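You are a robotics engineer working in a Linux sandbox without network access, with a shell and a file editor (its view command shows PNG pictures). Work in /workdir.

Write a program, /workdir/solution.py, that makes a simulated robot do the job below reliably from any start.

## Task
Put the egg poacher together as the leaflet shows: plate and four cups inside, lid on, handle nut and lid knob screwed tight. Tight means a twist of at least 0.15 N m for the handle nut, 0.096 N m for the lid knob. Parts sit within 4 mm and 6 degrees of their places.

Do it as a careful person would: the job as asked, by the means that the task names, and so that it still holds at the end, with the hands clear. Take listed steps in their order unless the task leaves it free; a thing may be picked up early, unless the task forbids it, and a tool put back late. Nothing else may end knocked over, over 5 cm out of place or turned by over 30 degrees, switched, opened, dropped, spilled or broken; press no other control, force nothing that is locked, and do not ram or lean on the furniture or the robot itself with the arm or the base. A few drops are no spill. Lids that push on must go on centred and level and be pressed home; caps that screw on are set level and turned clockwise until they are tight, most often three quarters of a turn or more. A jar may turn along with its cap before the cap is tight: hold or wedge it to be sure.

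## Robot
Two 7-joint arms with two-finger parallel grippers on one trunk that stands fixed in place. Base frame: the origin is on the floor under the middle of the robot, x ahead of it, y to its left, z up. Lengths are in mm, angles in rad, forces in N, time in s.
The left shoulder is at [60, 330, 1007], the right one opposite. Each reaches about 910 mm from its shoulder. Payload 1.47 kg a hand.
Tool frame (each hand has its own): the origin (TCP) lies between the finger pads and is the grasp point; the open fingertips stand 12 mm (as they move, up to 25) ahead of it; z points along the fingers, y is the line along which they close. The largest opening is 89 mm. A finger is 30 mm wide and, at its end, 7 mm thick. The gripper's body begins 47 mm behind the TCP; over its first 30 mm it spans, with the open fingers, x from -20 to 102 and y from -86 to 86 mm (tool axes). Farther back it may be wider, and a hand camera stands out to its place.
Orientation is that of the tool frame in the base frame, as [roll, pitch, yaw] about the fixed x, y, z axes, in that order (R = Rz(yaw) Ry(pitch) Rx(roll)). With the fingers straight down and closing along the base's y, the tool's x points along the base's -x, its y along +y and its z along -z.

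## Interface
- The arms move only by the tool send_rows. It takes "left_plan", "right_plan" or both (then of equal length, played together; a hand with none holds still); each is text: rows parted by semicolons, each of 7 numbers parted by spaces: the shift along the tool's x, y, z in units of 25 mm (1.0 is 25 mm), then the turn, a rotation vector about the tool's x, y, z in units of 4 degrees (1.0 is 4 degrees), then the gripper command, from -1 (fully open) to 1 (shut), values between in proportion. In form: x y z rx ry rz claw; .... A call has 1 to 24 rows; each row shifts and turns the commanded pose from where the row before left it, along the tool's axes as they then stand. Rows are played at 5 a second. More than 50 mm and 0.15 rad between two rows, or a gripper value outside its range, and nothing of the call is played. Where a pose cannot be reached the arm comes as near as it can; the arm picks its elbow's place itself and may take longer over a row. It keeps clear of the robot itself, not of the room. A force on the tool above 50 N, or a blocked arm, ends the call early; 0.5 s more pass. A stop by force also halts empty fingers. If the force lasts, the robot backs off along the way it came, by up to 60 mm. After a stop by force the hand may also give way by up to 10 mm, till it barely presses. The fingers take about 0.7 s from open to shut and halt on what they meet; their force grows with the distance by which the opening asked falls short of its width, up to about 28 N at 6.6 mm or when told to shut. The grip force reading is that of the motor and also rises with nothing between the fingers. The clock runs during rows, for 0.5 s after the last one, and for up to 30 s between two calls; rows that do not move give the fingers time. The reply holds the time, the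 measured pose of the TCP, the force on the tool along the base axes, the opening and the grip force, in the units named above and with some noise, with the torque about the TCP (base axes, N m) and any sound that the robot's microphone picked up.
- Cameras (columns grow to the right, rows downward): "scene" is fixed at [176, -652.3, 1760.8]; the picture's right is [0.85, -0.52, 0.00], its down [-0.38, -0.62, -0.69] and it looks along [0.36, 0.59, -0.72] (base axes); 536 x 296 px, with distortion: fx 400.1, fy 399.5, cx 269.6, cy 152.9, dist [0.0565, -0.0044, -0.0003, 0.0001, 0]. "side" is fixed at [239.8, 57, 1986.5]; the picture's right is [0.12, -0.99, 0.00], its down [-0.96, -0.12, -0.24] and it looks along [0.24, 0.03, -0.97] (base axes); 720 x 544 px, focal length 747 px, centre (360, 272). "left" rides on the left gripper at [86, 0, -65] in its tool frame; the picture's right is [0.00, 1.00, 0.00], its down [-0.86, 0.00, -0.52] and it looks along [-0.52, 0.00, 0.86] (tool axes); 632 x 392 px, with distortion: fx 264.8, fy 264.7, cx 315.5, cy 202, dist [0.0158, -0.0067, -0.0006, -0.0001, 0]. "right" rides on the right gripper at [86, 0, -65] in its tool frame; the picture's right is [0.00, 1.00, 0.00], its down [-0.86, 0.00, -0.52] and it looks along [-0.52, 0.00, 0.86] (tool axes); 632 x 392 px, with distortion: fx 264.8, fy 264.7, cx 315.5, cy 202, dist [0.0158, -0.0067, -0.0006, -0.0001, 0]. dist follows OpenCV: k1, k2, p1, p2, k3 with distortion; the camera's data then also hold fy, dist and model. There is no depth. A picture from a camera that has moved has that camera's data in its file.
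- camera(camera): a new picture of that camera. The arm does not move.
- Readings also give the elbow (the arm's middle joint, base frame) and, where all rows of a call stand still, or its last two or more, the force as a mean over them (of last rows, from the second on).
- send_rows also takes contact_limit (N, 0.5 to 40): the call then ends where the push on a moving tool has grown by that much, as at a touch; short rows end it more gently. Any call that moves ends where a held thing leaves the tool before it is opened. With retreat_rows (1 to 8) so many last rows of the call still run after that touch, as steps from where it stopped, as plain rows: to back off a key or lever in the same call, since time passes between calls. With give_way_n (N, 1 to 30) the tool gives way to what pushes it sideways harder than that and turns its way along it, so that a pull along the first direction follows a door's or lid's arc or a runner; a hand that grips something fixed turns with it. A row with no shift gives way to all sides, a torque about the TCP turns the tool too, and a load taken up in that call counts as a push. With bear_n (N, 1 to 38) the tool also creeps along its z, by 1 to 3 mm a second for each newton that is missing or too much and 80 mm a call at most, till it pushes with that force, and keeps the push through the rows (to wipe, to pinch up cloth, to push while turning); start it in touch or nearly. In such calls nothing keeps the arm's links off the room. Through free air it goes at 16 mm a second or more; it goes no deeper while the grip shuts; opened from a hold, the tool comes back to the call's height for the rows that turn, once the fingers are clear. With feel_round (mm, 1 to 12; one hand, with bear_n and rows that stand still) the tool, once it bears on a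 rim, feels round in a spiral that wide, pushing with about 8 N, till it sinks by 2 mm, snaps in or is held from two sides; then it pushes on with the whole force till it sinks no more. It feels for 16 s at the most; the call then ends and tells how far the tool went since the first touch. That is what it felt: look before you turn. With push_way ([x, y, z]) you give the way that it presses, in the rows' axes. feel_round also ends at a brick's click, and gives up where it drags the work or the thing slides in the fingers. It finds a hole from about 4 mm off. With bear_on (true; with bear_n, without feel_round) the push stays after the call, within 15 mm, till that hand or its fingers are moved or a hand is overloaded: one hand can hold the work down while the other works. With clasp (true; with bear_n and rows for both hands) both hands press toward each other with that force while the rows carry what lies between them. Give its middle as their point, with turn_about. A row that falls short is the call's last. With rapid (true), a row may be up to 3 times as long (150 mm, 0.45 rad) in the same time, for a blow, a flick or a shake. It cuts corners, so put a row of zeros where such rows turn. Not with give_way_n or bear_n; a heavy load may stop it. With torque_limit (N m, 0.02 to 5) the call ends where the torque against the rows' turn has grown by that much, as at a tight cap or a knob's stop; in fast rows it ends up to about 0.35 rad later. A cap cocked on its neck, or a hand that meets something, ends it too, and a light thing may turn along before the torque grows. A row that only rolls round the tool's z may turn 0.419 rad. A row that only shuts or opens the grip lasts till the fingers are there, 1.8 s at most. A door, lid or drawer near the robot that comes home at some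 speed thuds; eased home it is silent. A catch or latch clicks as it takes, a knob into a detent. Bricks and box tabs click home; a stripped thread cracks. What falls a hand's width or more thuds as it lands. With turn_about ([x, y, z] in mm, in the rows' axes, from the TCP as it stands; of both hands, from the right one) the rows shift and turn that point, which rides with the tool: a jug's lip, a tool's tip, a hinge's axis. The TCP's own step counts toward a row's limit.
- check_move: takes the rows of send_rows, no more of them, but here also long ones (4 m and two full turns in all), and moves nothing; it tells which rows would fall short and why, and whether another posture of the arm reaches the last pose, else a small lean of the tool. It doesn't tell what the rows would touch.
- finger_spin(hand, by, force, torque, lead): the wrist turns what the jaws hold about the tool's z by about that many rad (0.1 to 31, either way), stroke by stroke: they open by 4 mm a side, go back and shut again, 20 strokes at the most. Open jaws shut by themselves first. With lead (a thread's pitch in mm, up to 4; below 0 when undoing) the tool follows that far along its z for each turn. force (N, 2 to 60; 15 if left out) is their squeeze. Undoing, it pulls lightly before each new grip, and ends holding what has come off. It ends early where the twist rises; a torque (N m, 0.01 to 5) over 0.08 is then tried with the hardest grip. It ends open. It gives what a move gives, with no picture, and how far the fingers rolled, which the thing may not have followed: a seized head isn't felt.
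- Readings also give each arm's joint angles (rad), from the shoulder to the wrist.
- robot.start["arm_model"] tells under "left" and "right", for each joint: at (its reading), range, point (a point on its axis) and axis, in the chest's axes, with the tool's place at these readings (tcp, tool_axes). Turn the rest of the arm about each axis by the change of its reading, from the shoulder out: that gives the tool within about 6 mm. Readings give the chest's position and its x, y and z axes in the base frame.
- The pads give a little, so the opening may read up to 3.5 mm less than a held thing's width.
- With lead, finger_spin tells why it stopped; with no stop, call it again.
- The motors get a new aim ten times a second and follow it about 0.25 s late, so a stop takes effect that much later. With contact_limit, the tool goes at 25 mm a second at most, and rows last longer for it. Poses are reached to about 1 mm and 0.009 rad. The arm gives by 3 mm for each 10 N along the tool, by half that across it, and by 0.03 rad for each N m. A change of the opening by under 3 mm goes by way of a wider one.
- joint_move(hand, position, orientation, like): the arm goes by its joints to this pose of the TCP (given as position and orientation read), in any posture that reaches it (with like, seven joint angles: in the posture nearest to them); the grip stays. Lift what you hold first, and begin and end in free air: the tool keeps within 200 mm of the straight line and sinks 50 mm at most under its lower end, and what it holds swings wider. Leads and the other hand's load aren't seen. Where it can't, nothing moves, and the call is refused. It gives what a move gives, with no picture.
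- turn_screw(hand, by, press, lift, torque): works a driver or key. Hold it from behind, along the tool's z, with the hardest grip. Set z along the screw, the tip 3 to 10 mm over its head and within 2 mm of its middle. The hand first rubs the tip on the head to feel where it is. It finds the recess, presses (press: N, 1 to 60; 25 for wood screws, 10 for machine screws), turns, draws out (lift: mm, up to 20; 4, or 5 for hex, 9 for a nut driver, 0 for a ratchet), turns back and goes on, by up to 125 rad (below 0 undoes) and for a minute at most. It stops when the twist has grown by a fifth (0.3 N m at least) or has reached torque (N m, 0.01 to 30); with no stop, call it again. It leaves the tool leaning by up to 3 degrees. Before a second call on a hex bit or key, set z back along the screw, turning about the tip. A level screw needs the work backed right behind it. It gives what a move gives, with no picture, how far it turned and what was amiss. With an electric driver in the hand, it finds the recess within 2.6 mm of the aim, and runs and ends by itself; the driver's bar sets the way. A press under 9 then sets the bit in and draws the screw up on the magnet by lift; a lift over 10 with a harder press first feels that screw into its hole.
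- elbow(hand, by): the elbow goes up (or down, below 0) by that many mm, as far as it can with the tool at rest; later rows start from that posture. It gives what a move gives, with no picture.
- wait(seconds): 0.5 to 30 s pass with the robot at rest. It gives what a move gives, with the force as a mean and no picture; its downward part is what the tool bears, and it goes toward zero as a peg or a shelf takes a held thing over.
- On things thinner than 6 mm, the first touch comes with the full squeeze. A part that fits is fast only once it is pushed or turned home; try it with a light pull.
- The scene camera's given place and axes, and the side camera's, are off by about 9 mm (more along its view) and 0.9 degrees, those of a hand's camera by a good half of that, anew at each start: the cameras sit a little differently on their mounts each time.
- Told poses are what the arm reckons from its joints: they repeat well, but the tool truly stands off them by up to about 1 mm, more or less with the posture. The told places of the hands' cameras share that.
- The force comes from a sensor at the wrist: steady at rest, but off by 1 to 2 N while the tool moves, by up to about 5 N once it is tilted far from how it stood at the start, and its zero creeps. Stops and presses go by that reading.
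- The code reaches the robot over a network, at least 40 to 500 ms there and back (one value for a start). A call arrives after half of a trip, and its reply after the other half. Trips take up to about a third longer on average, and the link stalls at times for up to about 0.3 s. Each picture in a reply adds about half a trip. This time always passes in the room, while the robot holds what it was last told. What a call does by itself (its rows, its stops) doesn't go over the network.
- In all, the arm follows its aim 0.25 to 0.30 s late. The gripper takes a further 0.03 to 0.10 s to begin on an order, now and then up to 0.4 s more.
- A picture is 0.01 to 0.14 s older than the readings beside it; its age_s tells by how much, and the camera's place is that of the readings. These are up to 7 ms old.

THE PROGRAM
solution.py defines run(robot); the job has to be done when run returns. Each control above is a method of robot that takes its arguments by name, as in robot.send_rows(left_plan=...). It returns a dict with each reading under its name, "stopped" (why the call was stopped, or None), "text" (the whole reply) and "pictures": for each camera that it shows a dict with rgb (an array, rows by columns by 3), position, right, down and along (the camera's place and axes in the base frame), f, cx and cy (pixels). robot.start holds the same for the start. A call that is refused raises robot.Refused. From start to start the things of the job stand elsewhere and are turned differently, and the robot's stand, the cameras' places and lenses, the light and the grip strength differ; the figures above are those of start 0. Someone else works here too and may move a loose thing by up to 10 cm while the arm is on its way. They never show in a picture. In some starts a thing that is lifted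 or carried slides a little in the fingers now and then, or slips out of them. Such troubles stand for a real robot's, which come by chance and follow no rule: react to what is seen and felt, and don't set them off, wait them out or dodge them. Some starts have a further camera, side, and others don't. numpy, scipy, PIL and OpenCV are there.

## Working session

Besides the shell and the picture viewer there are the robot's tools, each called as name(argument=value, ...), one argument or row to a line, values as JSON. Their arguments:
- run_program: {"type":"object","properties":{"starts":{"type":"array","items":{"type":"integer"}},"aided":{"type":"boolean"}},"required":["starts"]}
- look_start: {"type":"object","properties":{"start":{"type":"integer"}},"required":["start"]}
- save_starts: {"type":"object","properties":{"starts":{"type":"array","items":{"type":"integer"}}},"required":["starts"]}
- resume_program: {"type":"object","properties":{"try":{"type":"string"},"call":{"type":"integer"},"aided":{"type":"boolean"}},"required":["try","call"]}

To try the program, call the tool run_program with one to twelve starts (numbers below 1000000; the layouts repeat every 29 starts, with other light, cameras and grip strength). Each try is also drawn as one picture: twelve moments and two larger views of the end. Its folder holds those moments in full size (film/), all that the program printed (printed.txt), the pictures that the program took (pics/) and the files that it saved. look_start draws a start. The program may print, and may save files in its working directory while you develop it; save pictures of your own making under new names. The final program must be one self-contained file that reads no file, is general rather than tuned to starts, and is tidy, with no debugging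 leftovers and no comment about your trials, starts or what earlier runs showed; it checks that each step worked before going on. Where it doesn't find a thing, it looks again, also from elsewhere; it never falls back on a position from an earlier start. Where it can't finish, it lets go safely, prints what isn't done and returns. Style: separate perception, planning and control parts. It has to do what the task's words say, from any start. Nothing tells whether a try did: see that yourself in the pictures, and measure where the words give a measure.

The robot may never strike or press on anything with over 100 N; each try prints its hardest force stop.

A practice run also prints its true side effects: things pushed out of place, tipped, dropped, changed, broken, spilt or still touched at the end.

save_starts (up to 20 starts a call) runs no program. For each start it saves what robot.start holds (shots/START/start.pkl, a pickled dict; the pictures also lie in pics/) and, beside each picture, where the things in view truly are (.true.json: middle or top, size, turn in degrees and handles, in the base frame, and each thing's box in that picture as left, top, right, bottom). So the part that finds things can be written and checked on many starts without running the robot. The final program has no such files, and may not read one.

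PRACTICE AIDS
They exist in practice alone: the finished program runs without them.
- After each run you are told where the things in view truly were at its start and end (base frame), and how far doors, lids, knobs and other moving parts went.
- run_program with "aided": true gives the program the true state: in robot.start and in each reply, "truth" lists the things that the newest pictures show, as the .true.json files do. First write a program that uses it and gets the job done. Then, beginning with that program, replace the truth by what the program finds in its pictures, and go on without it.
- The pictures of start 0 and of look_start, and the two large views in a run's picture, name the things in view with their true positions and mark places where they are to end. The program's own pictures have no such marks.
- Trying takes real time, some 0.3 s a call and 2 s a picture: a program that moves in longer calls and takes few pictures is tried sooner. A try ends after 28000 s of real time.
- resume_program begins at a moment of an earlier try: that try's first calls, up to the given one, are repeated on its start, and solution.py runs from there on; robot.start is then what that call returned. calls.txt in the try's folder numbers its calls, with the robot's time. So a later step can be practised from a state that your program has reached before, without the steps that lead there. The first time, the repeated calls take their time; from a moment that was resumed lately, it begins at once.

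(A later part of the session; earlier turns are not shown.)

```bash
cd /workdir/runs; grep -H "strokes\|END\|SOUND" 026_start*/log.txt | cut -c1-160 | sed 's/@//g; s/log.txt//'; grep -n "" 026_start135/log.txt | grep -B16 -A36 "does not sit" | cut -c1-190
```

```text
026_start128/: 169/ 37    strokes 1 9 28 19 14 1 11 21
026_start128/: 528/113    strokes 3 5 11 17 28 28
026_start128/: 546/116 END t=1154 cpu=142
026_start129/: 385/ 89    strokes 16 33 24 16 9 -6 36
026_start129/: 797/179    strokes 1 2 9 14 21 24
026_start129/: 815/182 END t=1909 cpu=261
026_start130/: 178/ 42    strokes -5 6 11 25 30 19
026_start130/: 596/131    strokes 0 0 0 3 11 17 26 24
026_start130/: 614/134 END t=1256 cpu=170
026_start131/: 147/ 35    strokes 22 25 20
026_start131/: 483/109    strokes 2 1 9 16 23 21
026_start131/: 501/112 END t=1030 cpu=148
026_start132/: 171/ 37    strokes 10 -4 12 21 25 12 7 -5 25
026_start132/: 504/114    strokes 2 4 10 18 21 31
026_start132/: 522/117 END t=1080 cpu=147
026_start133/:  60/ 18    SOUND heard: thud
026_start133/: 196/ 43    strokes 17 17 8 4 3 23 13 16 3 -1 23 17 1 -1 32
026_start133/: 533/120    strokes 2 1 8 14 18 27
026_start133/: 550/123 END t=1307 cpu=165
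026_start134/: 167/ 37    strokes 28 17 8 -5 31 28
026_start134/: 595/130    strokes 3 3 6 12 18 36 31
026_start134/: 613/133 END t=1275 cpu=147
026_start135/: 231/ 51    strokes 13 16 10 0 24 28 18
026_start135/: 662/150    SOUND heard: thud
026_start135/: 748/169    strokes 2 2 5 12 18 30 19
026_start135/: 766/172 END t=1582 cpu=219
026_start136/: 163/ 37    strokes 17 13 -3 13 37 19 13 3 2 16 19
026_start136/: 565/123    strokes 1 4 10 16 9 21 25
026_start136/: 582/126 END t=1185 cpu=164
026_start137/: 245/ 55    strokes 11 14 10 -6 34 23 14 8 0 16 25
026_start137/: 590/132    strokes 4 3 9 17 21 17
026_start137/: 607/135 END t=1172 cpu=161
026_start138/: 289/ 58    strokes 2 1 13 28 23 15 2 -1 27
026_start138/: 648/137    strokes -1 1 4 11 18 24 28
026_start138/: 665/140 END t=1321 cpu=155
026_start139/: 155/ 37    strokes 21 11 -2 12 27 24
026_start139/: 485/111    strokes 2 3 9 16 30 17
026_start139/: 503/114 END t=1048 cpu=141
98: 297/ 66  = _check plate  misfit [0.6 0.8 0.3] 
99: 298/ 66 ===== _fit_all step cup t=677
100: 300/ 66   . joint_move {} None   p [ 391.8  519.  1039.4] F [-0.4, 0.3, 0.6] Tz 0.0 op 88.8
101: 300/ 66 locate cup
102: 310/ 69   = refind cup fit [ 518.  -202.1  750. ] y93 t0.0 s0.60 n731 ch[-0. -0. -0.][ 0.   0.  -0.3] c0.87   
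103: 319/ 72  = refind_assembly  fit [593.4  55.2 749.6] y-92 t0.1 s0.43 n3697 ch[ 2.  -1.1  0.4][-0.   0.  -0.4]   
104: 319/ 72 grasp cup <right c2.3 gap12 w57.6 g[-7.6  2.5 44.5] lean0 tw79 -> [560.2  90.9 776.7] y133 t0.2>
105: 322/ 73   = track cup fit [ 518.2 -202.3  750. ] y93 t0.0 s0.55 n247 ch[ 0.1 -0.1  0. ][-0.  -0.   0.3] c0.85   
106: 324/ 74   = track cup fit [ 518.5 -202.6  750.1] y93 t0.1 s0.54 n240 ch[ 0.3 -0.3  0. ][-0.   0.  -0.5] c0.85   
107: 329/ 74  = grasp  op 58.8 local [ 0.  -0.  -0.1] 
108: 333/ 75    = track cup fit [560.3  90.4 811.7] y133 t0.3 s0.46 n213 ch[ 0.1 -0.1 -0.4][0.2 0.4 0.1] c0.74   
109: 333/ 75   = track_in_hand cup fit [560.3  90.4 811.7] y133 t0.3 s0.46 n213 ch[ 0.1 -0.1 -0.4][0.2 0.4 0.1] c0.74   
110: 336/ 75    . send_rows {'contact_limit': 3} row 24 (right hand): touch   p [564.   84.8 824.5] F [-0.7, 0.0, 0.4] Tz 0.01 op 58.0
111: 336/ 75  = seat cup  at [0.5 0.1 3.6] F [-0.7  0.   0.4] 
112: 347/ 78   = refind_assembly  fit [593.4  55.4 749.8] y-92 t0.1 s0.40 n3829 ch[-0.   0.2  0.2][-0.   0.  -0.3]   
113: 347/ 78   = track cup fit [561.1  91.2 776.9] y127 t0.6 s0.57 n644 ch[-0.5 -0.5 -0. ][ 0.3 -0.5 -6.4] c0.58   
114: 347/ 78  TROUBLE the cup does not sit right
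115: 348/ 78 locate cup
116: 359/ 81   = refind cup fit [560.   92.2 778.3] y126 t0.4 s0.56 n670 ch[-0. -0. -0.][ 0.2  0.1 -1. ] c0.70   
117: 368/ 84  = refind_assembly  fit [591.9  56.3 750.7] y-91 t0.1 s0.43 n3138 ch[-1.4  0.9  0.9][-0.  -0.   0.6]   
118: 368/ 84 grasp cup <left c3.6 gap12 w57.6 g[-8.  -0.4 46.9] lean0 tw-20 -> [558.5  91.9 777.8] y134 t0.2>
119: 371/ 85   = track cup fit [559.7  92.  778.3] y126 t0.3 s0.58 n239 ch[-0.4 -0.1 -0. ][-0.  -0.1  0.1] c0.77   
120: 373/ 86   = track cup fit [559.6  92.2 778.3] y126 t0.2 s0.56 n222 ch[-0.1  0.2 -0. ][ 0.  -0.1 -0.1] c0.76   
121: 376/ 86  TROUBLE the fingers did not close on the cup
122: 377/ 86 locate cup
123: 386/ 89   = refind cup fit [559.1  92.2 778.5] y124 t0.2 s0.57 n662 ch[ 0.  -0.   0.1][ 0.5  0.3 -1.5] c0.69   
124: 386/ 89  = parking  <left c7.9 gap12 w17 g[15.  -0.4 67.7] lean0 tw11 -> [540.  240.  750.3] y180 t0.0>  19s
125: 386/ 89 grasp cup <left c7.9 gap12 w17 g[15.  -0.4 67.7] lean0 tw11 -> [540.  240.  750.3] y180 t0.0>
126: 389/ 90   = track cup fit [558.6  91.6 778.4] y125 t0.2 s0.59 n256 ch[-0.4 -0.6 -0. ][-0.  -0.   0.3] c0.72   
127: 391/ 91   = track cup fit [558.7  91.9 778.4] y125 t0.2 s0.59 n239 ch[ 0.1  0.4 -0. ][-0. -0. -0.] c0.72   
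128: 397/ 91  = grasp  op 17.9 local [-0.   0.2  0.2] 
129: 398/ 91 put_down left cup [540.  240.  750.3] y180 t0.0
130: 401/ 91    . send_rows {'contact_limit': 3} row 15 (left hand): touch   p [526.4 240.1 818.4] F [-0.2, 0.0, 0.7] Tz 0.01 op 17.9
131: 403/ 91 locate cup
132: 412/ 94   = refind cup fit [539.5 240.2 751. ] y179 t0.0 s0.59 n739 ch[ 0.  -0.   0.2][-0.  -0.  -1.3] c0.65   
133: 421/ 97  = refind_assembly  fit [592.2  56.3 751.2] y-92 t0.1 s0.40 n4160 ch[0.2 0.  0.5][-0.   0.  -0.3]   
134: 421/ 97 grasp cup <left c0.3 gap20 w57.6 g[-0.  -0.4 44.5] lean0 tw75 -> [557.2  22.8 778.6] y-136 t0.2>
135: 424/ 98   = track cup fit [539.2 240.2 751. ] y179 t0.0 s0.59 n254 ch[-0.2 -0.   0. ][ 0.  -0.   0.2] c0.58   
136: 426/ 99   = track cup fit [539.4 240.1 751. ] y179 t0.0 s0.63 n252 ch[ 0.1 -0.1 -0. ][-0.   0.   0.4] c0.63   
137: 432/ 99  = grasp  op 56.0 local [0.5 0.  0. ] 
138: 436/100    = track cup fit [557.1  23.1 814. ] y-137 t0.4 s0.50 n221 ch[ 0.2  0.  -0.3][-0.   0.4 -0. ] c0.68   
139: 436/100   = track_in_hand cup fit [557.1  23.1 814. ] y-137 t0.4 s0.50 n221 ch[ 0.2  0.  -0.3][-0.   0.4 -0. ] c0.68   
140: 442/100    . send_rows {'contact_limit': 3} row 22 (left hand): touch   p [558.5  22.5 826.1] F [-0.2, 0.0, 1.2] Tz 0.02 op 56.0
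141: 442/100  = seat cup  at [-0.7 -0.1  3.7] F [-0.2  0.   1.2] 
142: 453/103   = refind_assembly  fit [592.3  56.3 751.1] y-92 t0.1 s0.41 n4315 ch[ 0.1 -0.1 -0.1][-0.   0.  -0.2]   
143: 453/103   = track cup fit [557.1  23.  778.4] y-137 t0.4 s0.56 n615 ch[-0.  -0.1 -0.1][-0.1 -0.2  0.1] c0.73   
144: 453/103  = _check cup  misfit [ 0.1 -0.1  0.2] 
145: 453/103 locate cup
146: 465/106   = refind cup fit [ 775.2 -241.8  740. ] y103 t0.0 s0.56 n707 ch[-0.  -0.1  0. ][0.  0.  0.2] c0.75   6s
147: 474/109  = refind_assembly  fit [593.8  55.7 749.9] y-92 t0.1 s0.40 n3963 ch[ 1.5 -0.6 -1.2][-0.  -0.   0.1]   
148: 474/109 grasp cup <right c2.6 gap20 w57.6 g[ 1.5  0.4 44.4] lean5 tw-78 -> [628.   20.3 777.3] y-47 t0.2>
149: 477/110   = track cup fit [ 775.5 -241.8  740. ] y102 t0.1 s0.51 n249 ch[ 0.2 -0.   0. ][-0.1 -0.  -0.5] c0.83   
150: 479/111   = track cup fit [ 775.4 -241.7  740. ] y102 t0.0 s0.46 n249 ch[-0.1  0.1 -0. ][ 0.1  0.  -0.2] c0.82   
```

```bash
cd /workdir/dev; cat parts/05_models.py parts/07_steps.py parts/22_grips.py
```

```text
def warmth(rgb):
    """Above 0.2 on wood, below 0 on the blue board."""
    return (rgb[..., 0] - rgb[..., 2]) / (rgb[..., 0] + rgb[..., 2] + 10)


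def unclipped(rgb):
    return np.clip((252 - rgb[..., 0]) / 12, 0, 1)


def tint(rgb):
    """About zero on both the counter and the board, above zero on yellow, below it on red-brown."""
    return unclipped(rgb) * (np.log(rgb + 6) @ np.float32([-1.7, 2.7, -1.0]))


def yellowness(rgb):
    return np.clip(tint(rgb) / 0.6, 0, 1) * np.clip(0.5 + warmth(rgb) / 0.15, 0, 1)


def brownness(rgb):
    return np.clip(1 - abs(tint(rgb) + 0.4) / 0.4, 0, 1)


def blackness(rgb):
    return np.clip(1 - abs(warmth(rgb)) / 0.4, 0, 1) * np.clip(1.3 - rgb.mean(-1) / 130, 0, 1)


USUAL_BOARD_HEIGHT, BOARD_THICKNESS, BOARD_BEVEL = 750.0, 10.0, 1.6
COUNTER_FRONT = 250.0
BOARD_HALF = np.array([150.0, 420.0])
BOARD_RIBS = [Shape(2, block((-114, -76), 5, (0, 12)).moved(Pose(y * Y))) for y in (-215, -345)]
LEAFLET = Shape(8, block((0, 300), 210, (-2, 0)).moved(Pose(R=rotation(-60 * DEG * Y))))

PAN_STUD, THREAD_PITCH = 128 * X, 1.0
PLATE_HOLES = [Pose.upright(49 * towards(angle), angle) for angle in full_circle(4) + 45 * DEG]

PAN = Part("pan", 3,
           Round((0, 0), (83, 0), (83, 46), (90, 46), (90.4, 75), (86.2, 75), (86.2, 49.5), (80, 49.5), (80, 4), (0, 4)),
           block((90, 141), 11.2, (58, 62)), block((122, 134), 6, (62, 74.6)),
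           Round((0, 74.6), (3, 74.6), (3, 92), (0, 92), frame=Pose(PAN_STUD)),
           outline=75, tilts=[(0, 1)], holds=[Hold((0, 87.6, 68), 5.6, 8)])
HANDLE = Part("handle", 2,
              Round((0, 38), (8.3, 38), (11.7, 46), (11.7, 160), (7.8, 168), (0, 168),
                    frame=Pose(R=rotation(90 * DEG * Y))),
              Square((8, -7.5), (12.9, -7.5), (12.9, 7.5), (6.45, 7.5), (6.15, -5.5)), block((12.9, 38), 7.8, (-4.2, 4.2)),
              outline=0, tilts=[(0, 2)], colour=brownness, axis=X, telltale=36,
              holds=[Hold((0, 0, 0), 26, 6, sides=(0, 180)), Hold((95, 0, 0), 23.4, 8, for_fitting=False),
                     Hold((135, 0, 0), 23.4, 8, for_fitting=False)])
NUT = Part("handle nut", 1.5, Round((2.75, 0), (7.5, 0), (7.5, 5), (11.2, 6), (11.2, 14.8), (2.75, 14.8)),
           outline=13, tilts=[(0, 1), (58, 20), (90, 20), (180, 1)], colour=yellowness,
           holds=[Hold((0, 0, 10.5), 22.4, 5.5), Hold((0, 0, 2), 15, 2.5, for_fitting=False)])
PLATE = Part("plate", 3.5, Round((0, 0), (85, 0), (85, 2), (6.8, 2), (6.4, 22.5), (0, 22.5)),
             *[Hole(25.7, hole.p + 2 * Z) for hole in PLATE_HOLES],
             outline=2, tilts=[(0, 1), (4.5, 8)], period=np.pi / 2, telltale=78, holds=[Hold((0, 0, 14), 14, 9)])
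CUP = Part("cup", 2.5, Round((0, 0), (17.5, 0), (23.5, 25.5), (29.5, 25.5), (29.5, 28.4), (22.2, 28.4), (15.5, 2), (0, 2)),
           block((24.3, 27.5), 8.5, (28.4, 46)),
           outline=26, tilts=[(0, 1), (20, 12), (69, 30), (162, 12)], colour=yellowness,
           holds=[Hold((0, 0, 27), 57.6, 4, squeeze=6), Hold((0, 0, 8), 39, 5, for_fitting=False),
                  Hold((23, 0, 44.6), 17, 6, sides=(0,), cost=4), Hold((12, 0, 27), 56, 3, for_fitting=False, cost=5),
                  Hold((0, 22.8, 26), 13.4, 4, for_fitting=False, cost=5)])
LID = Part("lid", 3, Round((0, 0), (83, 0), (83, 7), (90.6, 7), (90.6, 9.7), (82.1, 9.9), (81, 8), (80, 10.3), (11, 25), (10.6, 39.3),
                           (3, 39.3), (3, 52), (0, 52)),
           outline=9, tilts=[(0, 1), (4.5, 8)], telltale=22, holds=[Hold((0, 0, 34), 22, 6)])
KNOB = Part("lid knob", 2, Round((0, 12), (3.2, 12), (3.2, 0), (11, 0), (11, 14), (18.9, 17), (18.9, 25.5), (10, 29.3), (0, 30)),
            outline=23, tilts=[(0, 1), (65, 24), (90, 24), (180, 1)], colour=blackness,
            holds=[Hold((0, 0, 21.5), 37.4, 7.5), Hold((0, 0, 5), 22, 5, for_fitting=False)])
# ======================================================================================
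# Models: the leaflet's steps
# ======================================================================================

@dataclass(frozen=True)
class Step:
    """A step of the leaflet: a part goes straight down onto one of the seats on its host.

    It may first touch `entry` above the seat, and is on its way in once it is within `slack` of
    it; `push` is the most force that this takes. A part with a `thread` is then screwed down
    by that length and tightened with the `twist` (N m). Its host is kept from turning along
    by a `press` (N) on the part, or is `steadied` by the other hand.
    """

    part: Part
    host: Part
    seats: tuple
    entry: float
    slack: float
    push: float
    thread: float = 0.0
    twist: float = 0.0
    press: float = 0.0
    steadied: bool = False

    hover = property(lambda self: self.entry + 10)

    def free_seats(self, scene):
        host = scene.the(self.host)
        taken = [thing.local.p for thing in scene.all(self.part) if thing.host is host]
        return [host.pose @ seat for seat in self.seats if all(norm(seat.p - place) > 20 for place in taken)]

    def nearest_seat(self, local):
        return min(self.seats, key=lambda seat: level_distance(local.p, seat.p) + 10 * local.angle_to(seat))

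    def misfit(self, local):
        """How far a pose in the host's frame is beside and above the nearest seat, and turned from it."""
        seat = self.nearest_seat(local)
        return level_distance(local.p, seat.p), local.p[2] - seat.p[2], local.angle_to(seat) if self.part.features else local.tilt

    def accepts(self, local):
        """Whether a part with that pose in the host's frame is on a seat, or on the thread above it."""
        aside, above, turn = self.misfit(local)
        leeway = 2.2 if self.thread or self.part is HANDLE else 1
        return aside < 3 * leeway and abs(above) < 3.5 + self.thread and turn < 4.5 * DEG * leeway


def seats_round(point, count):
    return tuple(Pose.upright(point, yaw) for yaw in full_circle(count))


HANDLE_STEP = Step(HANDLE, PAN, (Pose(PAN_STUD + 69.5 * Z),), entry=30, slack=4, push=6)
STEPS = [HANDLE_STEP,
         Step(NUT, PAN, seats_round(PAN_STUD + 77.5 * Z, 12), entry=14.5, slack=10, push=3, thread=6.5, twist=0.18, steadied=True),
         Step(PLATE, PAN, seats_round(49.5 * Z, 4), entry=26, slack=4, push=4),
         Step(CUP, PLATE, tuple(hole.shifted(-23 * Z) for hole in PLATE_HOLES), entry=25, slack=9, push=3),
         Step(LID, PAN, seats_round(68 * Z, 12), entry=8, slack=3.5, push=6),
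         Step(KNOB, LID, seats_round(40 * Z, 12), entry=12, slack=7.5, push=3, thread=3, twist=0.135, press=13)]
# ======================================================================================
# Planning: grips, transfers, viewpoints and routes
# ======================================================================================

HOVER = 50.0
DEAD_END = 20.0


@dataclass(frozen=True)
class Grip:
    """The tool's pose in a part's frame as it pinches one of its holds, and the centre of the pinch."""

    pose: Pose
    hold: Hold
    centre: tuple


class Grips:
    """All the ways to pinch a part: from each side, pitched about the closing line, off centre or shallow."""

    PITCHES = np.r_[-5, 5, np.arange(-170, 181, 10)] * DEG

    def __init__(self, part):
        self.all, costs, centred = [], [], []
        for hold in part.holds:
            rolls = (0, np.pi) if np.cross(hold.centre, part.axis).any() else (0,)
            for side, pitch, roll, aside, shallow in itertools.product(hold.sides, self.PITCHES, rolls, (0, -8, 8), (0, 1)):
                frame = Pose(R=rotation(side * DEG * part.axis)) @ Pose(hold.centre, rotation(Y * pitch) @ tool_axes(roll))
                tip = hold.depth * (0.4 if shallow else 1)
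                tool = frame @ Pose(aside * X + (tip - tip_reach(hold.width)) * Z - FINGER_OFFSET)
                self.all.append(Grip(tool, hold, tuple(frame.p)))
                costs.append(hold.cost + 1.0 * bool(aside) + 2.0 * shallow)
                centred.append(not aside)
        self.matrices = np.array([grip.pose.matrix for grip in self.all])
        self.costs = np.array(costs)
        self.for_fitting = np.array([grip.hold.for_fitting for grip in self.all])
        self.coaxial = np.array(centred) & (self.leans(Pose()) < DEG)

    def leans(self, pose):
        """How far each grip has the fingers from straight down when the part has that pose."""
        return np.arccos(np.clip(-self.matrices[:, :3, 2] @ pose.R[2], -1, 1))


grips_of = cache(Grips)


@cache
def fouls_part(part, grip):
    """Whether the hand would meet the part elsewhere than with its pads."""
    return any_within(grip.pose.inverse() @ part.surface, hand_boxes(grip.hold.width + 1, grip.hold.width + 6), -0.8)


class Site:
    """A place where an arm is to take or leave a part, among the things that stand near."""

    GAPS = ((20, 0.0), (12, 0.6), (6, 2.0))

    def __init__(self, scene, chain, pose):
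        self.scene, self.chain, self.pose = scene, chain, pose
        self._rooms = {}

    @cached_property
    def obstacles(self):
        points = self.scene.points
        distance = level_distance(points, self.pose.p)
        return points[(distance < 450) & (points[:, 2] > self.pose.p[2] - 10 + (distance - 300).clip(0) / 4)]

    def _has_room(self, tool, width, gap):
        boxes = hand_boxes(width, width + gap)
        lattice = tool @ box_points(boxes, 3)
        if (lattice[:, 2] - self.scene.ground(lattice, 3)).min() < 0.9:
            return False
        return not any_within(tool.inverse() @ self.obstacles, boxes - [HOVER * Z, 0 * Z], (gap / 5, gap / 5, 0.9))

    def room(self, grip):
        """The widest gap that the fingers can come in with, and a cost for its narrowness."""
        if grip not in self._rooms:
            tool = self.pose @ grip.pose
            gaps = (entry for entry in self.GAPS if self._has_room(tool, grip.hold.width, entry[0]))
            self._rooms[grip] = next(gaps, (0, np.inf))
        return self._rooms[grip]

    def in_reach(self, grip):
        tool = self.pose @ grip.pose
        wrist = self.chain.wrist(tool.p, tool.z)
        return (wrist[2] > self.scene.board.p[2] + 85 and norm(self.obstacles - wrist).min(initial=np.inf) > 85
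                and self.chain.posture(tool) is not None)


def cheapest(costs, surcharge, patience=600, possible=lambda row: True):
    """The least total and its index, where `surcharge(*index, budget)` is too dear to work out for all of them."""
    best = (np.inf, None)
    for index in zip(*np.unravel_index(np.argsort(costs, axis=None), costs.shape)):
        if costs[index] >= best[0] - 0.05 or not patience:
            break
        if possible(index[0]):
            total, patience = costs[index] + surcharge(*index, best[0] - 0.05 - costs[index]), patience - 1
            if total < best[0]:
                best = (total, index)
    return best
```

```bash
cd /workdir/dev; cat parts/24_plan.py parts/15_scene.py
```

```text
@dataclass
class Transfer:
    """An arm takes a thing by a grip, with the fingers `gap` wider than it, to bring it to a goal."""

    arm: "Arm"
    grip: Grip
    gap: float
    goal: Pose
    cost: float


def best_of(plans):
    return min(filter(None, plans), key=lambda plan: plan.cost, default=None)


def nearest_arm(arms, point):
    return min(arms, key=lambda arm: level_distance(point, arm.chain.shoulder))


def arm_by_the_stud(arms, pan_pose):
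    """The arm that can work on the pan's stud while the other one holds the far rim."""
    return max(arms, key=lambda arm: arm.outward @ pan_pose.x)


def screwing_strain(arms, pan_pose):
    """How awkward it is to stand a hand straight over the worse of the pan's two screws."""
    nut, knob = (Pose(pan_pose @ top, tool_axes(0)).matrix for top in (PAN_STUD + 160 * Z, 200 * Z))
    return max(arm_by_the_stud(arms, pan_pose).chain.strain(nut), min(arm.chain.strain(knob) for arm in arms))


def handle_place(scene):
    """Points of the handle as it will stand out from the pan."""
    return scene.the(PAN).pose @ HANDLE_STEP.seats[0] @ HANDLE.surface


def hand_bulk(chain, tool):
    """Points through the open hand and round the wrist."""
    wrist = chain.wrist(tool.p, tool.z)
    return np.vstack([tool @ box_points(hand_boxes(20, 89), 4), box_points(np.array([[wrist - 60, wrist + 60]]), 3)])


def hands_clash(first, second):
    boxes = [hand_boxes(grip.hold.width, grip.hold.width + 16) for grip in (first, second)]
    between = first.pose.inverse() @ second.pose
    return (any_within(between @ box_points(boxes[1], 5), boxes[0], 3.5)
            or any_within(between.inverse() @ box_points(boxes[0], 5), boxes[1], 3.5))


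class TransferPlanner:
    """Plans how to move one thing on towards the seats of a step, in the scene as it is now."""

    def __init__(self, scene, arms, thing, step=None):
        self.scene, self.arms, self.step = scene.without(thing), arms, step
        sunk = (scene.ground(thing.points, -4) - thing.points[:, 2]).max()
        self.scene.board = scene.board.shifted(-np.clip(sunk, 0, 3) * Z)
        self.part, self.pose, self.middle, self.grips = thing.part, thing.pose, thing.middle, grips_of(thing.part)
        self.riders, self.seats = scene.riders(thing), step.free_seats(self.scene) if step else []
        self.fitters = [arm_by_the_stud(arms, scene.the(PAN).pose)] if step and step.steadied else arms
        self.site = cache(lambda arm, pose, rise=0: Site(self.scene, arm.chain, pose.shifted(rise * Z)))

    def _transfer(self, arm, pose, allowed, goals, goal_costs=0.0, rises=(0, 20)):
        """The best grip, of those allowed, by which the arm gets the thing from that pose to one of the goals."""
        grips, start, leans = self.grips, self.site(arm, pose), self.grips.leans(goals[0])
        usable = np.flatnonzero(allowed & (leans < 65 * DEG))
        taking = (grips.costs + leans)[usable] + arm.chain.strain(pose.matrix @ grips.matrices[usable])
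        leaving = np.max([[arm.chain.strain(goal.shifted(rise * Z).matrix @ grips.matrices[usable]) for goal in goals]
                          for rise in rises], 0)

        def surcharge(row, column, budget):
            grip, end = grips.all[usable[row]], self.site(arm, goals[column], rises[0])
            if np.isinf(end.room(grip)[1]) or fouls_part(self.part, grip):
                return np.inf
            cost = start.room(grip)[1] + end.room(grip)[1] / 4
            return cost if cost < budget and end.in_reach(grip) and start.in_reach(grip) else np.inf

        cost, index = cheapest(taking[:, None] + leaving.T + goal_costs, surcharge, 600 * len(goals),
                               lambda row: start.room(grips.all[usable[row]])[0])
        if index is None:
            return None
        grip = grips.all[usable[index[0]]]
        return Transfer(arm, grip, start.room(grip)[0], goals[index[1]], cost)

    def fitting(self, pose=None):
        """How to take the thing, from where it lies or from that pose, straight to a seat."""
        allowed = self.grips.for_fitting & (self.grips.coaxial if self.step.twist else self.grips.leans(Pose()) < 25 * DEG)
        return best_of(self._transfer(arm, pose or self.pose, allowed, self.seats, rises=(self.step.slack / 2, self.step.hover))
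                       for arm in self.fitters)

    def _parking_places(self, arm, way_up):
        """For one free spot after another, the handiest first: poses of the thing there, the same way up as that pose."""
        lie = Pose(R=way_up.R) @ Pose(-self.part.middle)
        lie = lie.shifted(-(lie @ self.part.surface)[:, 2].min() * Z)
        near, radius = self.seats[0].p if self.seats else self.middle, self.part.box[1, 1]
        taken = cKDTree(np.vstack([self.scene.points, handle_place(self.scene)])[:, :2])
        spots = Grid((320, -520), (740, 520), 20).points().reshape(-1, 3)
        spots[:, 2] = self.scene.ground(spots)
        stretches = [level_distance(spots, user.chain.shoulder) for user in (arm, nearest_arm(self.fitters, near))]
        costs = ((level_distance(spots, self.middle) + level_distance(spots, near)) / 500
                 + np.maximum(70 + radius - taken.query(spots[:, :2])[0], 0) / 30
                 + sum((np.maximum(abs(stretch - 510) - 70, 0) / 60) ** 2 for stretch in stretches))
        costs[self.scene.ground(spots, radius + 20) != self.scene.ground(spots, -radius)] = np.inf

        def has_room(points):
            return (points[:, 0].min() > COUNTER_FRONT and taken.query(points[:, :2])[0].min() > 20
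                    and np.ptp([self.scene.ground(points, margin) for margin in (0, 10)]) == 0)

        while np.isfinite(costs.min()):
            spot = spots[costs.argmin()]
            poses = [Pose.upright(spot, yaw) @ lie for yaw in full_circle(12)]
            poses = [pose for pose in poses if has_room(pose @ self.part.surface[::5])]
            costs[level_distance(spots, spot) < (70 if poses else 25)] = np.inf
            if poses:
                yield poses

    def _onward_costs(self, poses):
        """What it would cost to fit the thing from each of these poses, which differ only in their yaw."""
        plans = [self.fitting(pose) for pose in (poses if self.part.features else poses[:1]) if self.step]
        return np.array([plan.cost if plan else DEAD_END for plan in plans] or [0.0])

    def parking(self, way_up=Pose()):
        """How to put the thing on a free spot, if possible one from which it is then easy to fit."""
        plans = []
        for arm in self.arms:
            for goals in itertools.islice(self._parking_places(arm, way_up), 3):
                if self._transfer(arm, self.pose, True, goals):
                    plans.append(self._transfer(arm, self.pose, True, goals, self._onward_costs(goals)))
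                    if plans[-1] and plans[-1].cost < DEAD_END:
                        break
        return best_of(plans)

    def putting_down(self, arm, grip, way_up):
        """Where the arm, which holds the thing by that grip, can leave it."""
        for goals in itertools.islice(self._parking_places(arm, way_up), 12):
            sites = [self.site(arm, goal) for goal in goals]
            costs = np.array([arm.chain.strain((site.pose @ grip.pose).matrix) + site.room(grip)[1] for site in sites])
            if np.isfinite(costs.min()):
                _, index = cheapest(costs + self._onward_costs(goals), lambda i, _: 0 if sites[i].in_reach(grip) else np.inf)
                if index:
                    return goals[index[0]]
        return None

    def handover(self):
        """Two transfers that meet in the air, after which the second arm holds the thing from its top."""
        grips, giver = self.grips, nearest_arm(self.arms, self.middle)
        taker, start = next(arm for arm in self.arms if arm is not giver), self.site(giver, self.pose)
        taking = grips.costs + giver.chain.strain(self.pose.matrix @ grips.matrices)
        firsts, seconds = np.flatnonzero(np.isfinite(taking)), np.flatnonzero(grips.coaxial & (grips.costs <= 2))
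        lever = np.array([norm(grip.hold.centre - self.part.middle) / 100 for grip in grips.all])

        def surcharge(row, column, budget):
            first, second = grips.all[firsts[row]], grips.all[seconds[column]]
            if start.room(first)[1] >= budget or fouls_part(self.part, first) or hands_clash(first, second):
                return np.inf
            return start.room(first)[1] if start.in_reach(first) and self._meeting({giver: first, taker: second}) else np.inf

        cost, index = cheapest((taking + lever)[firsts, None] + (grips.costs + lever)[seconds], surcharge, 40000,
                               lambda row: start.room(grips.all[firsts[row]])[0])
        if index is None:
            return None
        first, second = grips.all[firsts[index[0]]], grips.all[seconds[index[1]]]
        meeting = self._meeting({giver: first, taker: second})
        return Transfer(giver, first, start.room(first)[0], meeting, cost), Transfer(taker, second, 16, meeting, cost)

    def _meeting(self, grips):
        """A pose of the thing, low in front of the robot, at which both arms can hold it by their grips."""
        left, right = (grips[arm].pose for arm in self.arms)
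        across = Pose(R=rotation(swing(unit(left.z - right.z), -Y))) @ Pose(-(left.p + right.p) / 2)
        skyline, poses = self.scene.skyline(20), []

        def tools(pose, *backs):
            return [(arm.chain, (pose @ grip.pose).backed(back)) for arm, grip in grips.items() for back in backs]

        for x, roll in itertools.product((420, 480, 540), full_circle(12)):
            pose = Pose((x, 0, 0), rotation(Y * roll)) @ across
            bulk = [hand_bulk(*tool) for tool in tools(pose, 0, HOVER)] + [pose @ self.part.surface]
            poses.append(pose.shifted((skyline.shortfall(np.vstack(bulk)) + 45) * Z))
        costs = [pose.p[2] / 15 + sum(chain.strain(tool.matrix, 100 * DEG) for chain, tool in tools(pose, 0, 2 * HOVER))
                 for pose in poses]

        def surcharge(i, _):
            return 0 if all(chain.posture(tool) is not None for chain, tool in tools(poses[i], 0, 2 * HOVER)) else np.inf

        _, index = cheapest(np.array(costs), surcharge)
        return poses[index[0]] if index else None

    def holding(self, arm, busy_spot):
        """How the arm can hold the thing still, well away from a spot where the other hand works."""
        far = level_distance((self.pose.matrix @ self.grips.matrices)[:, :3, 3], busy_spot) > 195
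        return self._transfer(arm, self.pose, far, [self.pose])

    def sliding(self):
        """How to slide the pan the shortest way to where its screws are well within reach."""
        others = cKDTree(self.scene.without(*self.riders).points[:, :2])
        load = np.vstack([self.pose @ PAN.surface] + [rider.points for rider in self.riders])[::3]
        for shift in sorted(Grid((-200, -200), (200, 200), 10).points().reshape(-1, 3), key=norm)[1:]:
            if screwing_strain(self.arms, self.pose.shifted(shift)) > 0.5:
                continue
            if all(others.query((load + share * shift)[:, :2])[0].min() > 4 for share in (0.5, 1)):
                in_line = abs(self.grips.matrices[:, :3, 1] @ self.pose.R.T @ unit(shift)) > 0.7
                return best_of(self._transfer(arm, self.pose, in_line, [self.pose.shifted(shift)]) for arm in self.arms)
        return None


def viewpoints(scene, arm, target, screen, distance, count):
    """Tool poses from which the hand's camera has the target in sight from unlike directions."""
    skyline, bearing, candidates, chosen = scene.skyline(45), arm.chain.bearing(target), [], []
    for twist, lean, aside in itertools.product(np.arange(-120, 121, 30) * DEG, np.arange(0, 46, 15) * DEG, (0, 0.3)):
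        axes = Pose(R=tool_axes(bearing + twist, lean_towards(towards(bearing), lean)))
        camera = axes @ CAMERA_ON_TOOL
        tool = axes.shifted(target - distance * unit(camera.z - aside * camera.y) - camera.p)
        lift = max(skyline.shortfall(hand_bulk(arm.chain, tool)) + 15, 0)
        tool = tool.shifted(lift * Z)
        eye = tool @ CAMERA_ON_TOOL.p
        hidden = screen.hides(target + 12 * towards(full_circle(6)), eye).mean()
        cost = arm.chain.strain(tool.matrix) / 2 + lift / 40 + aside + 6 * hidden
        if np.isfinite(cost):
            candidates.append((cost, tool, unit(eye - target)))
    while candidates and len(chosen) < count:
        candidates.sort(key=lambda c: c[0] + sum(5 * max(1 - norm(c[2] - other[2]) / 0.8, 0) for other in chosen))
        best = candidates.pop(0)
        if arm.chain.posture(best[1]) is not None:
            chosen.append(best)
    return sorted((tool for _, tool, _ in chosen), key=arm.chain.twist, reverse=bool(arm.chain.twist(arm.aim) > 0))


def way_out(scene, arm, thing):
    """The shortest level shift that takes a hand and the thing in it from under whatever overhangs them."""
    others = scene.without(thing)
    relief, obstacles = others.relief(3), cKDTree(others.points)
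    bulk = np.vstack([thing.points, arm.pose @ box_points(hand_boxes(arm.opening, arm.opening), 4)]) + 4 * Z
    if (others.relief().under(bulk) > bulk[:, 2] + 15).sum() > 12:
        for shift in sorted(Grid((-60, -60), (60, 60), 6).points().reshape(-1, 3), key=norm):
            gaps = (obstacles.query(bulk + share * shift, distance_upper_bound=3)[0].min() for share in np.linspace(1, 0.2, 9))
            if relief.shortfall(bulk + shift) < 15 and all(gap > 2 for gap in gaps):
                return shift
    return np.zeros(3)


def route(scene, arm, goal):
    """Waypoints to the goal that keep the hand and its load just above everything on the way."""
    load = scene.riders(arm)
    skyline = scene.without(*[thing for thing in scene.things if isinstance(thing.host, Arm)]).skyline(45)
    top = -np.inf
    for pose in [arm.aim] + arm.chain.path(arm.aim, goal, 16):
        bulk = [hand_bulk(arm.chain, pose)] + [pose @ thing.local @ thing.part.surface for thing in load]
        top = max(top, pose.p[2] + skyline.shortfall(np.vstack(bulk)) + 14)
    return [arm.chain.drawn_in(pose.at_height(top)) for pose in (arm.aim, goal) if pose.p[2] < top - 3] + [goal]
# ======================================================================================
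# Perception: the scene, and keeping track of its things
# ======================================================================================

class Thing:
    """A part and where it is: loose on the counter, or riding on a host (a thing or an arm)."""

    def __init__(self, part, pose):
        self.part, self.host, self.local = part, None, pose

    @property
    def pose(self):
        return self.host.pose @ self.local if self.host else self.local

    @pose.setter
    def pose(self, pose):
        self.local = self.host.pose.inverse() @ pose if self.host else pose

    middle = property(lambda self: self.pose @ self.part.body.middle)
    points = property(lambda self: self.pose @ self.part.surface)

    def attach(self, host):
        pose, self.host = self.pose, host
        self.pose = pose


class Skyline:
    """The heights of a cloud of points over a floor, spread sideways by so many mm."""

    LOW, CELL = np.array([100, -1000]), 3
    GRID = Grid(LOW, (1300, 1000), CELL)

    def __init__(self, points, floor, spread):
        self.heights = np.full(self.GRID.xy.shape[:2], floor, np.float32)
        np.maximum.at(self.heights, self._cells(points), points[:, 2])
        self.heights = cv2.erode(cv2.dilate(self.heights, None, iterations=spread // self.CELL + 1), None)

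    def _cells(self, points):
        return tuple(np.clip((points[..., k] - self.LOW[k]) / self.CELL + 0.5, 0, self.heights.shape[k] - 1).astype(int)
                     for k in (0, 1))

    def under(self, points):
        return self.heights[self._cells(points)]

    def shortfall(self, points):
        """How far the points would have to rise to be above it."""
        return (self.under(points) - points[:, 2]).max()


class Screen:
    """Tells which lines of sight a cloud of points blocks."""

    LOW, CELL, SIZE = np.array([100, -1000, 650]), 6, (200, 334, 100)

    def __init__(self, points):
        self.filled = np.zeros(self.SIZE, bool)
        self.filled[self._cells(points)] = True

    def _cells(self, points):
        return tuple(np.clip((points - self.LOW) / self.CELL, 0, np.subtract(self.SIZE, 1)).astype(int).T)

    def hides(self, points, eye):
        sight = points[:, None] + np.arange(11, 180, 4)[:, None] * unit(eye - points)[:, None]
        return self.filled[self._cells(sight)].any(0)


class Scene:
    """The counter with the board, the leaflet and the things that have been found."""

    AREA = np.array([(-400, -590), (310, 590)])

    def __init__(self, board, leaflet):
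        self.board, self.leaflet, self.things = board, leaflet, []
        self.middle = board @ np.append(self.AREA.mean(0), 0)
        stand = [leaflet @ (LEAFLET.surface * [1, 1, share]) for share in (1, 0.7, 0.4)]
        self.fixtures = np.vstack(stand + [board @ rib.surface for rib in BOARD_RIBS])

    def all(self, part):
        return [thing for thing in self.things if thing.part is part]

    def the(self, part):
        return self.all(part)[0]

    def riders(self, host):
        """The things that ride on the host, and those that ride on them."""
        return [rider for thing in self.things if thing.host is host for rider in [thing] + self.riders(thing)]

    def without(self, *things):
        twin = copy.copy(self)
        twin.things = [thing for thing in self.things if thing not in things]
        return twin

    @property
    def points(self):
        return np.vstack([self.fixtures] + [thing.points for thing in self.things])

    def skyline(self, least_height):
        return Skyline(self.points, self.board.p[2] + least_height, 24)

    def relief(self, spread=0):
        """All that a thing could come to lie on."""
        return Skyline(self.points, self.ground(Skyline.GRID.points()), spread)

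    def ground(self, points, margin=0.0):
        """The height of the board or the counter under the points, with the board taken that much larger."""
        on_board = (abs(self.board.inverse() @ points)[..., :2] < BOARD_HALF + margin).all(-1)
        return self.board.p[2] - BOARD_THICKNESS * ~on_board

    def ground_with_ribs(self, points):
        local = self.board.inverse() @ points
        return self.ground(points) + sum(((local > rib.box[0]) & (local < rib.box[1]))[..., :2].all(-1) * rib.box[1, 2]
                                         for rib in BOARD_RIBS)

    def has(self, part, pose):
        """Whether a known thing of that part's colour is there already."""
        middle, widest = pose @ part.body.middle, pose @ part.holds[0].centre
        return any(norm(thing.middle - middle) < (7 if thing.part is part else 20) or norm(thing.points - middle).min() < 7
                   or norm(thing.pose @ part.holds[0].centre - widest) < 5
                   for thing in self.things if part.colour and thing.part.colour is part.colour)

    def plausibility(self, part, pose):
        """1 for a part that would lie still like that; less if it would topple, float or be sunk in."""
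        points = pose @ part.surface
        gaps = points[:, 2] - self.relief(3).under(points)
        off = max(gaps.min(), (self.ground(points, -4) - points[:, 2]).max(), 0)
        feet = cv2.convexHull(np.float32(points[gaps < max(gaps.min(), 0) + 2.5, :2]))
        steady = cv2.pointPolygonTest(feet, (pose @ part.body.middle)[:2], True) > -6
        return 0 if self.has(part, pose) else (1 if steady else 0.75) * (0.6 + 0.4 / (1 + (off / 3) ** 2))

    def may_hold(self, points):
        """Whether the middle of a further thing could be over these points."""
        local = (self.board.inverse() @ points)[..., :2]
        free = ((local > self.AREA[0]) & (local < self.AREA[1])).all(-1)
        behind = self.leaflet.inverse() @ points
        free &= (behind[..., 0] < 0) | (abs(behind[..., 1]) > LEAFLET.box[1, 1])
        for thing in self.things:
            local = thing.pose.inverse() @ (points * [1, 1, 0] + thing.middle * Z)
            free &= (norm(local - np.clip(local, *thing.part.box)) > 5 if thing.part is HANDLE
                     else level_distance(points, thing.middle) > thing.part.body.box[1, 0] + 5)
        return free
```

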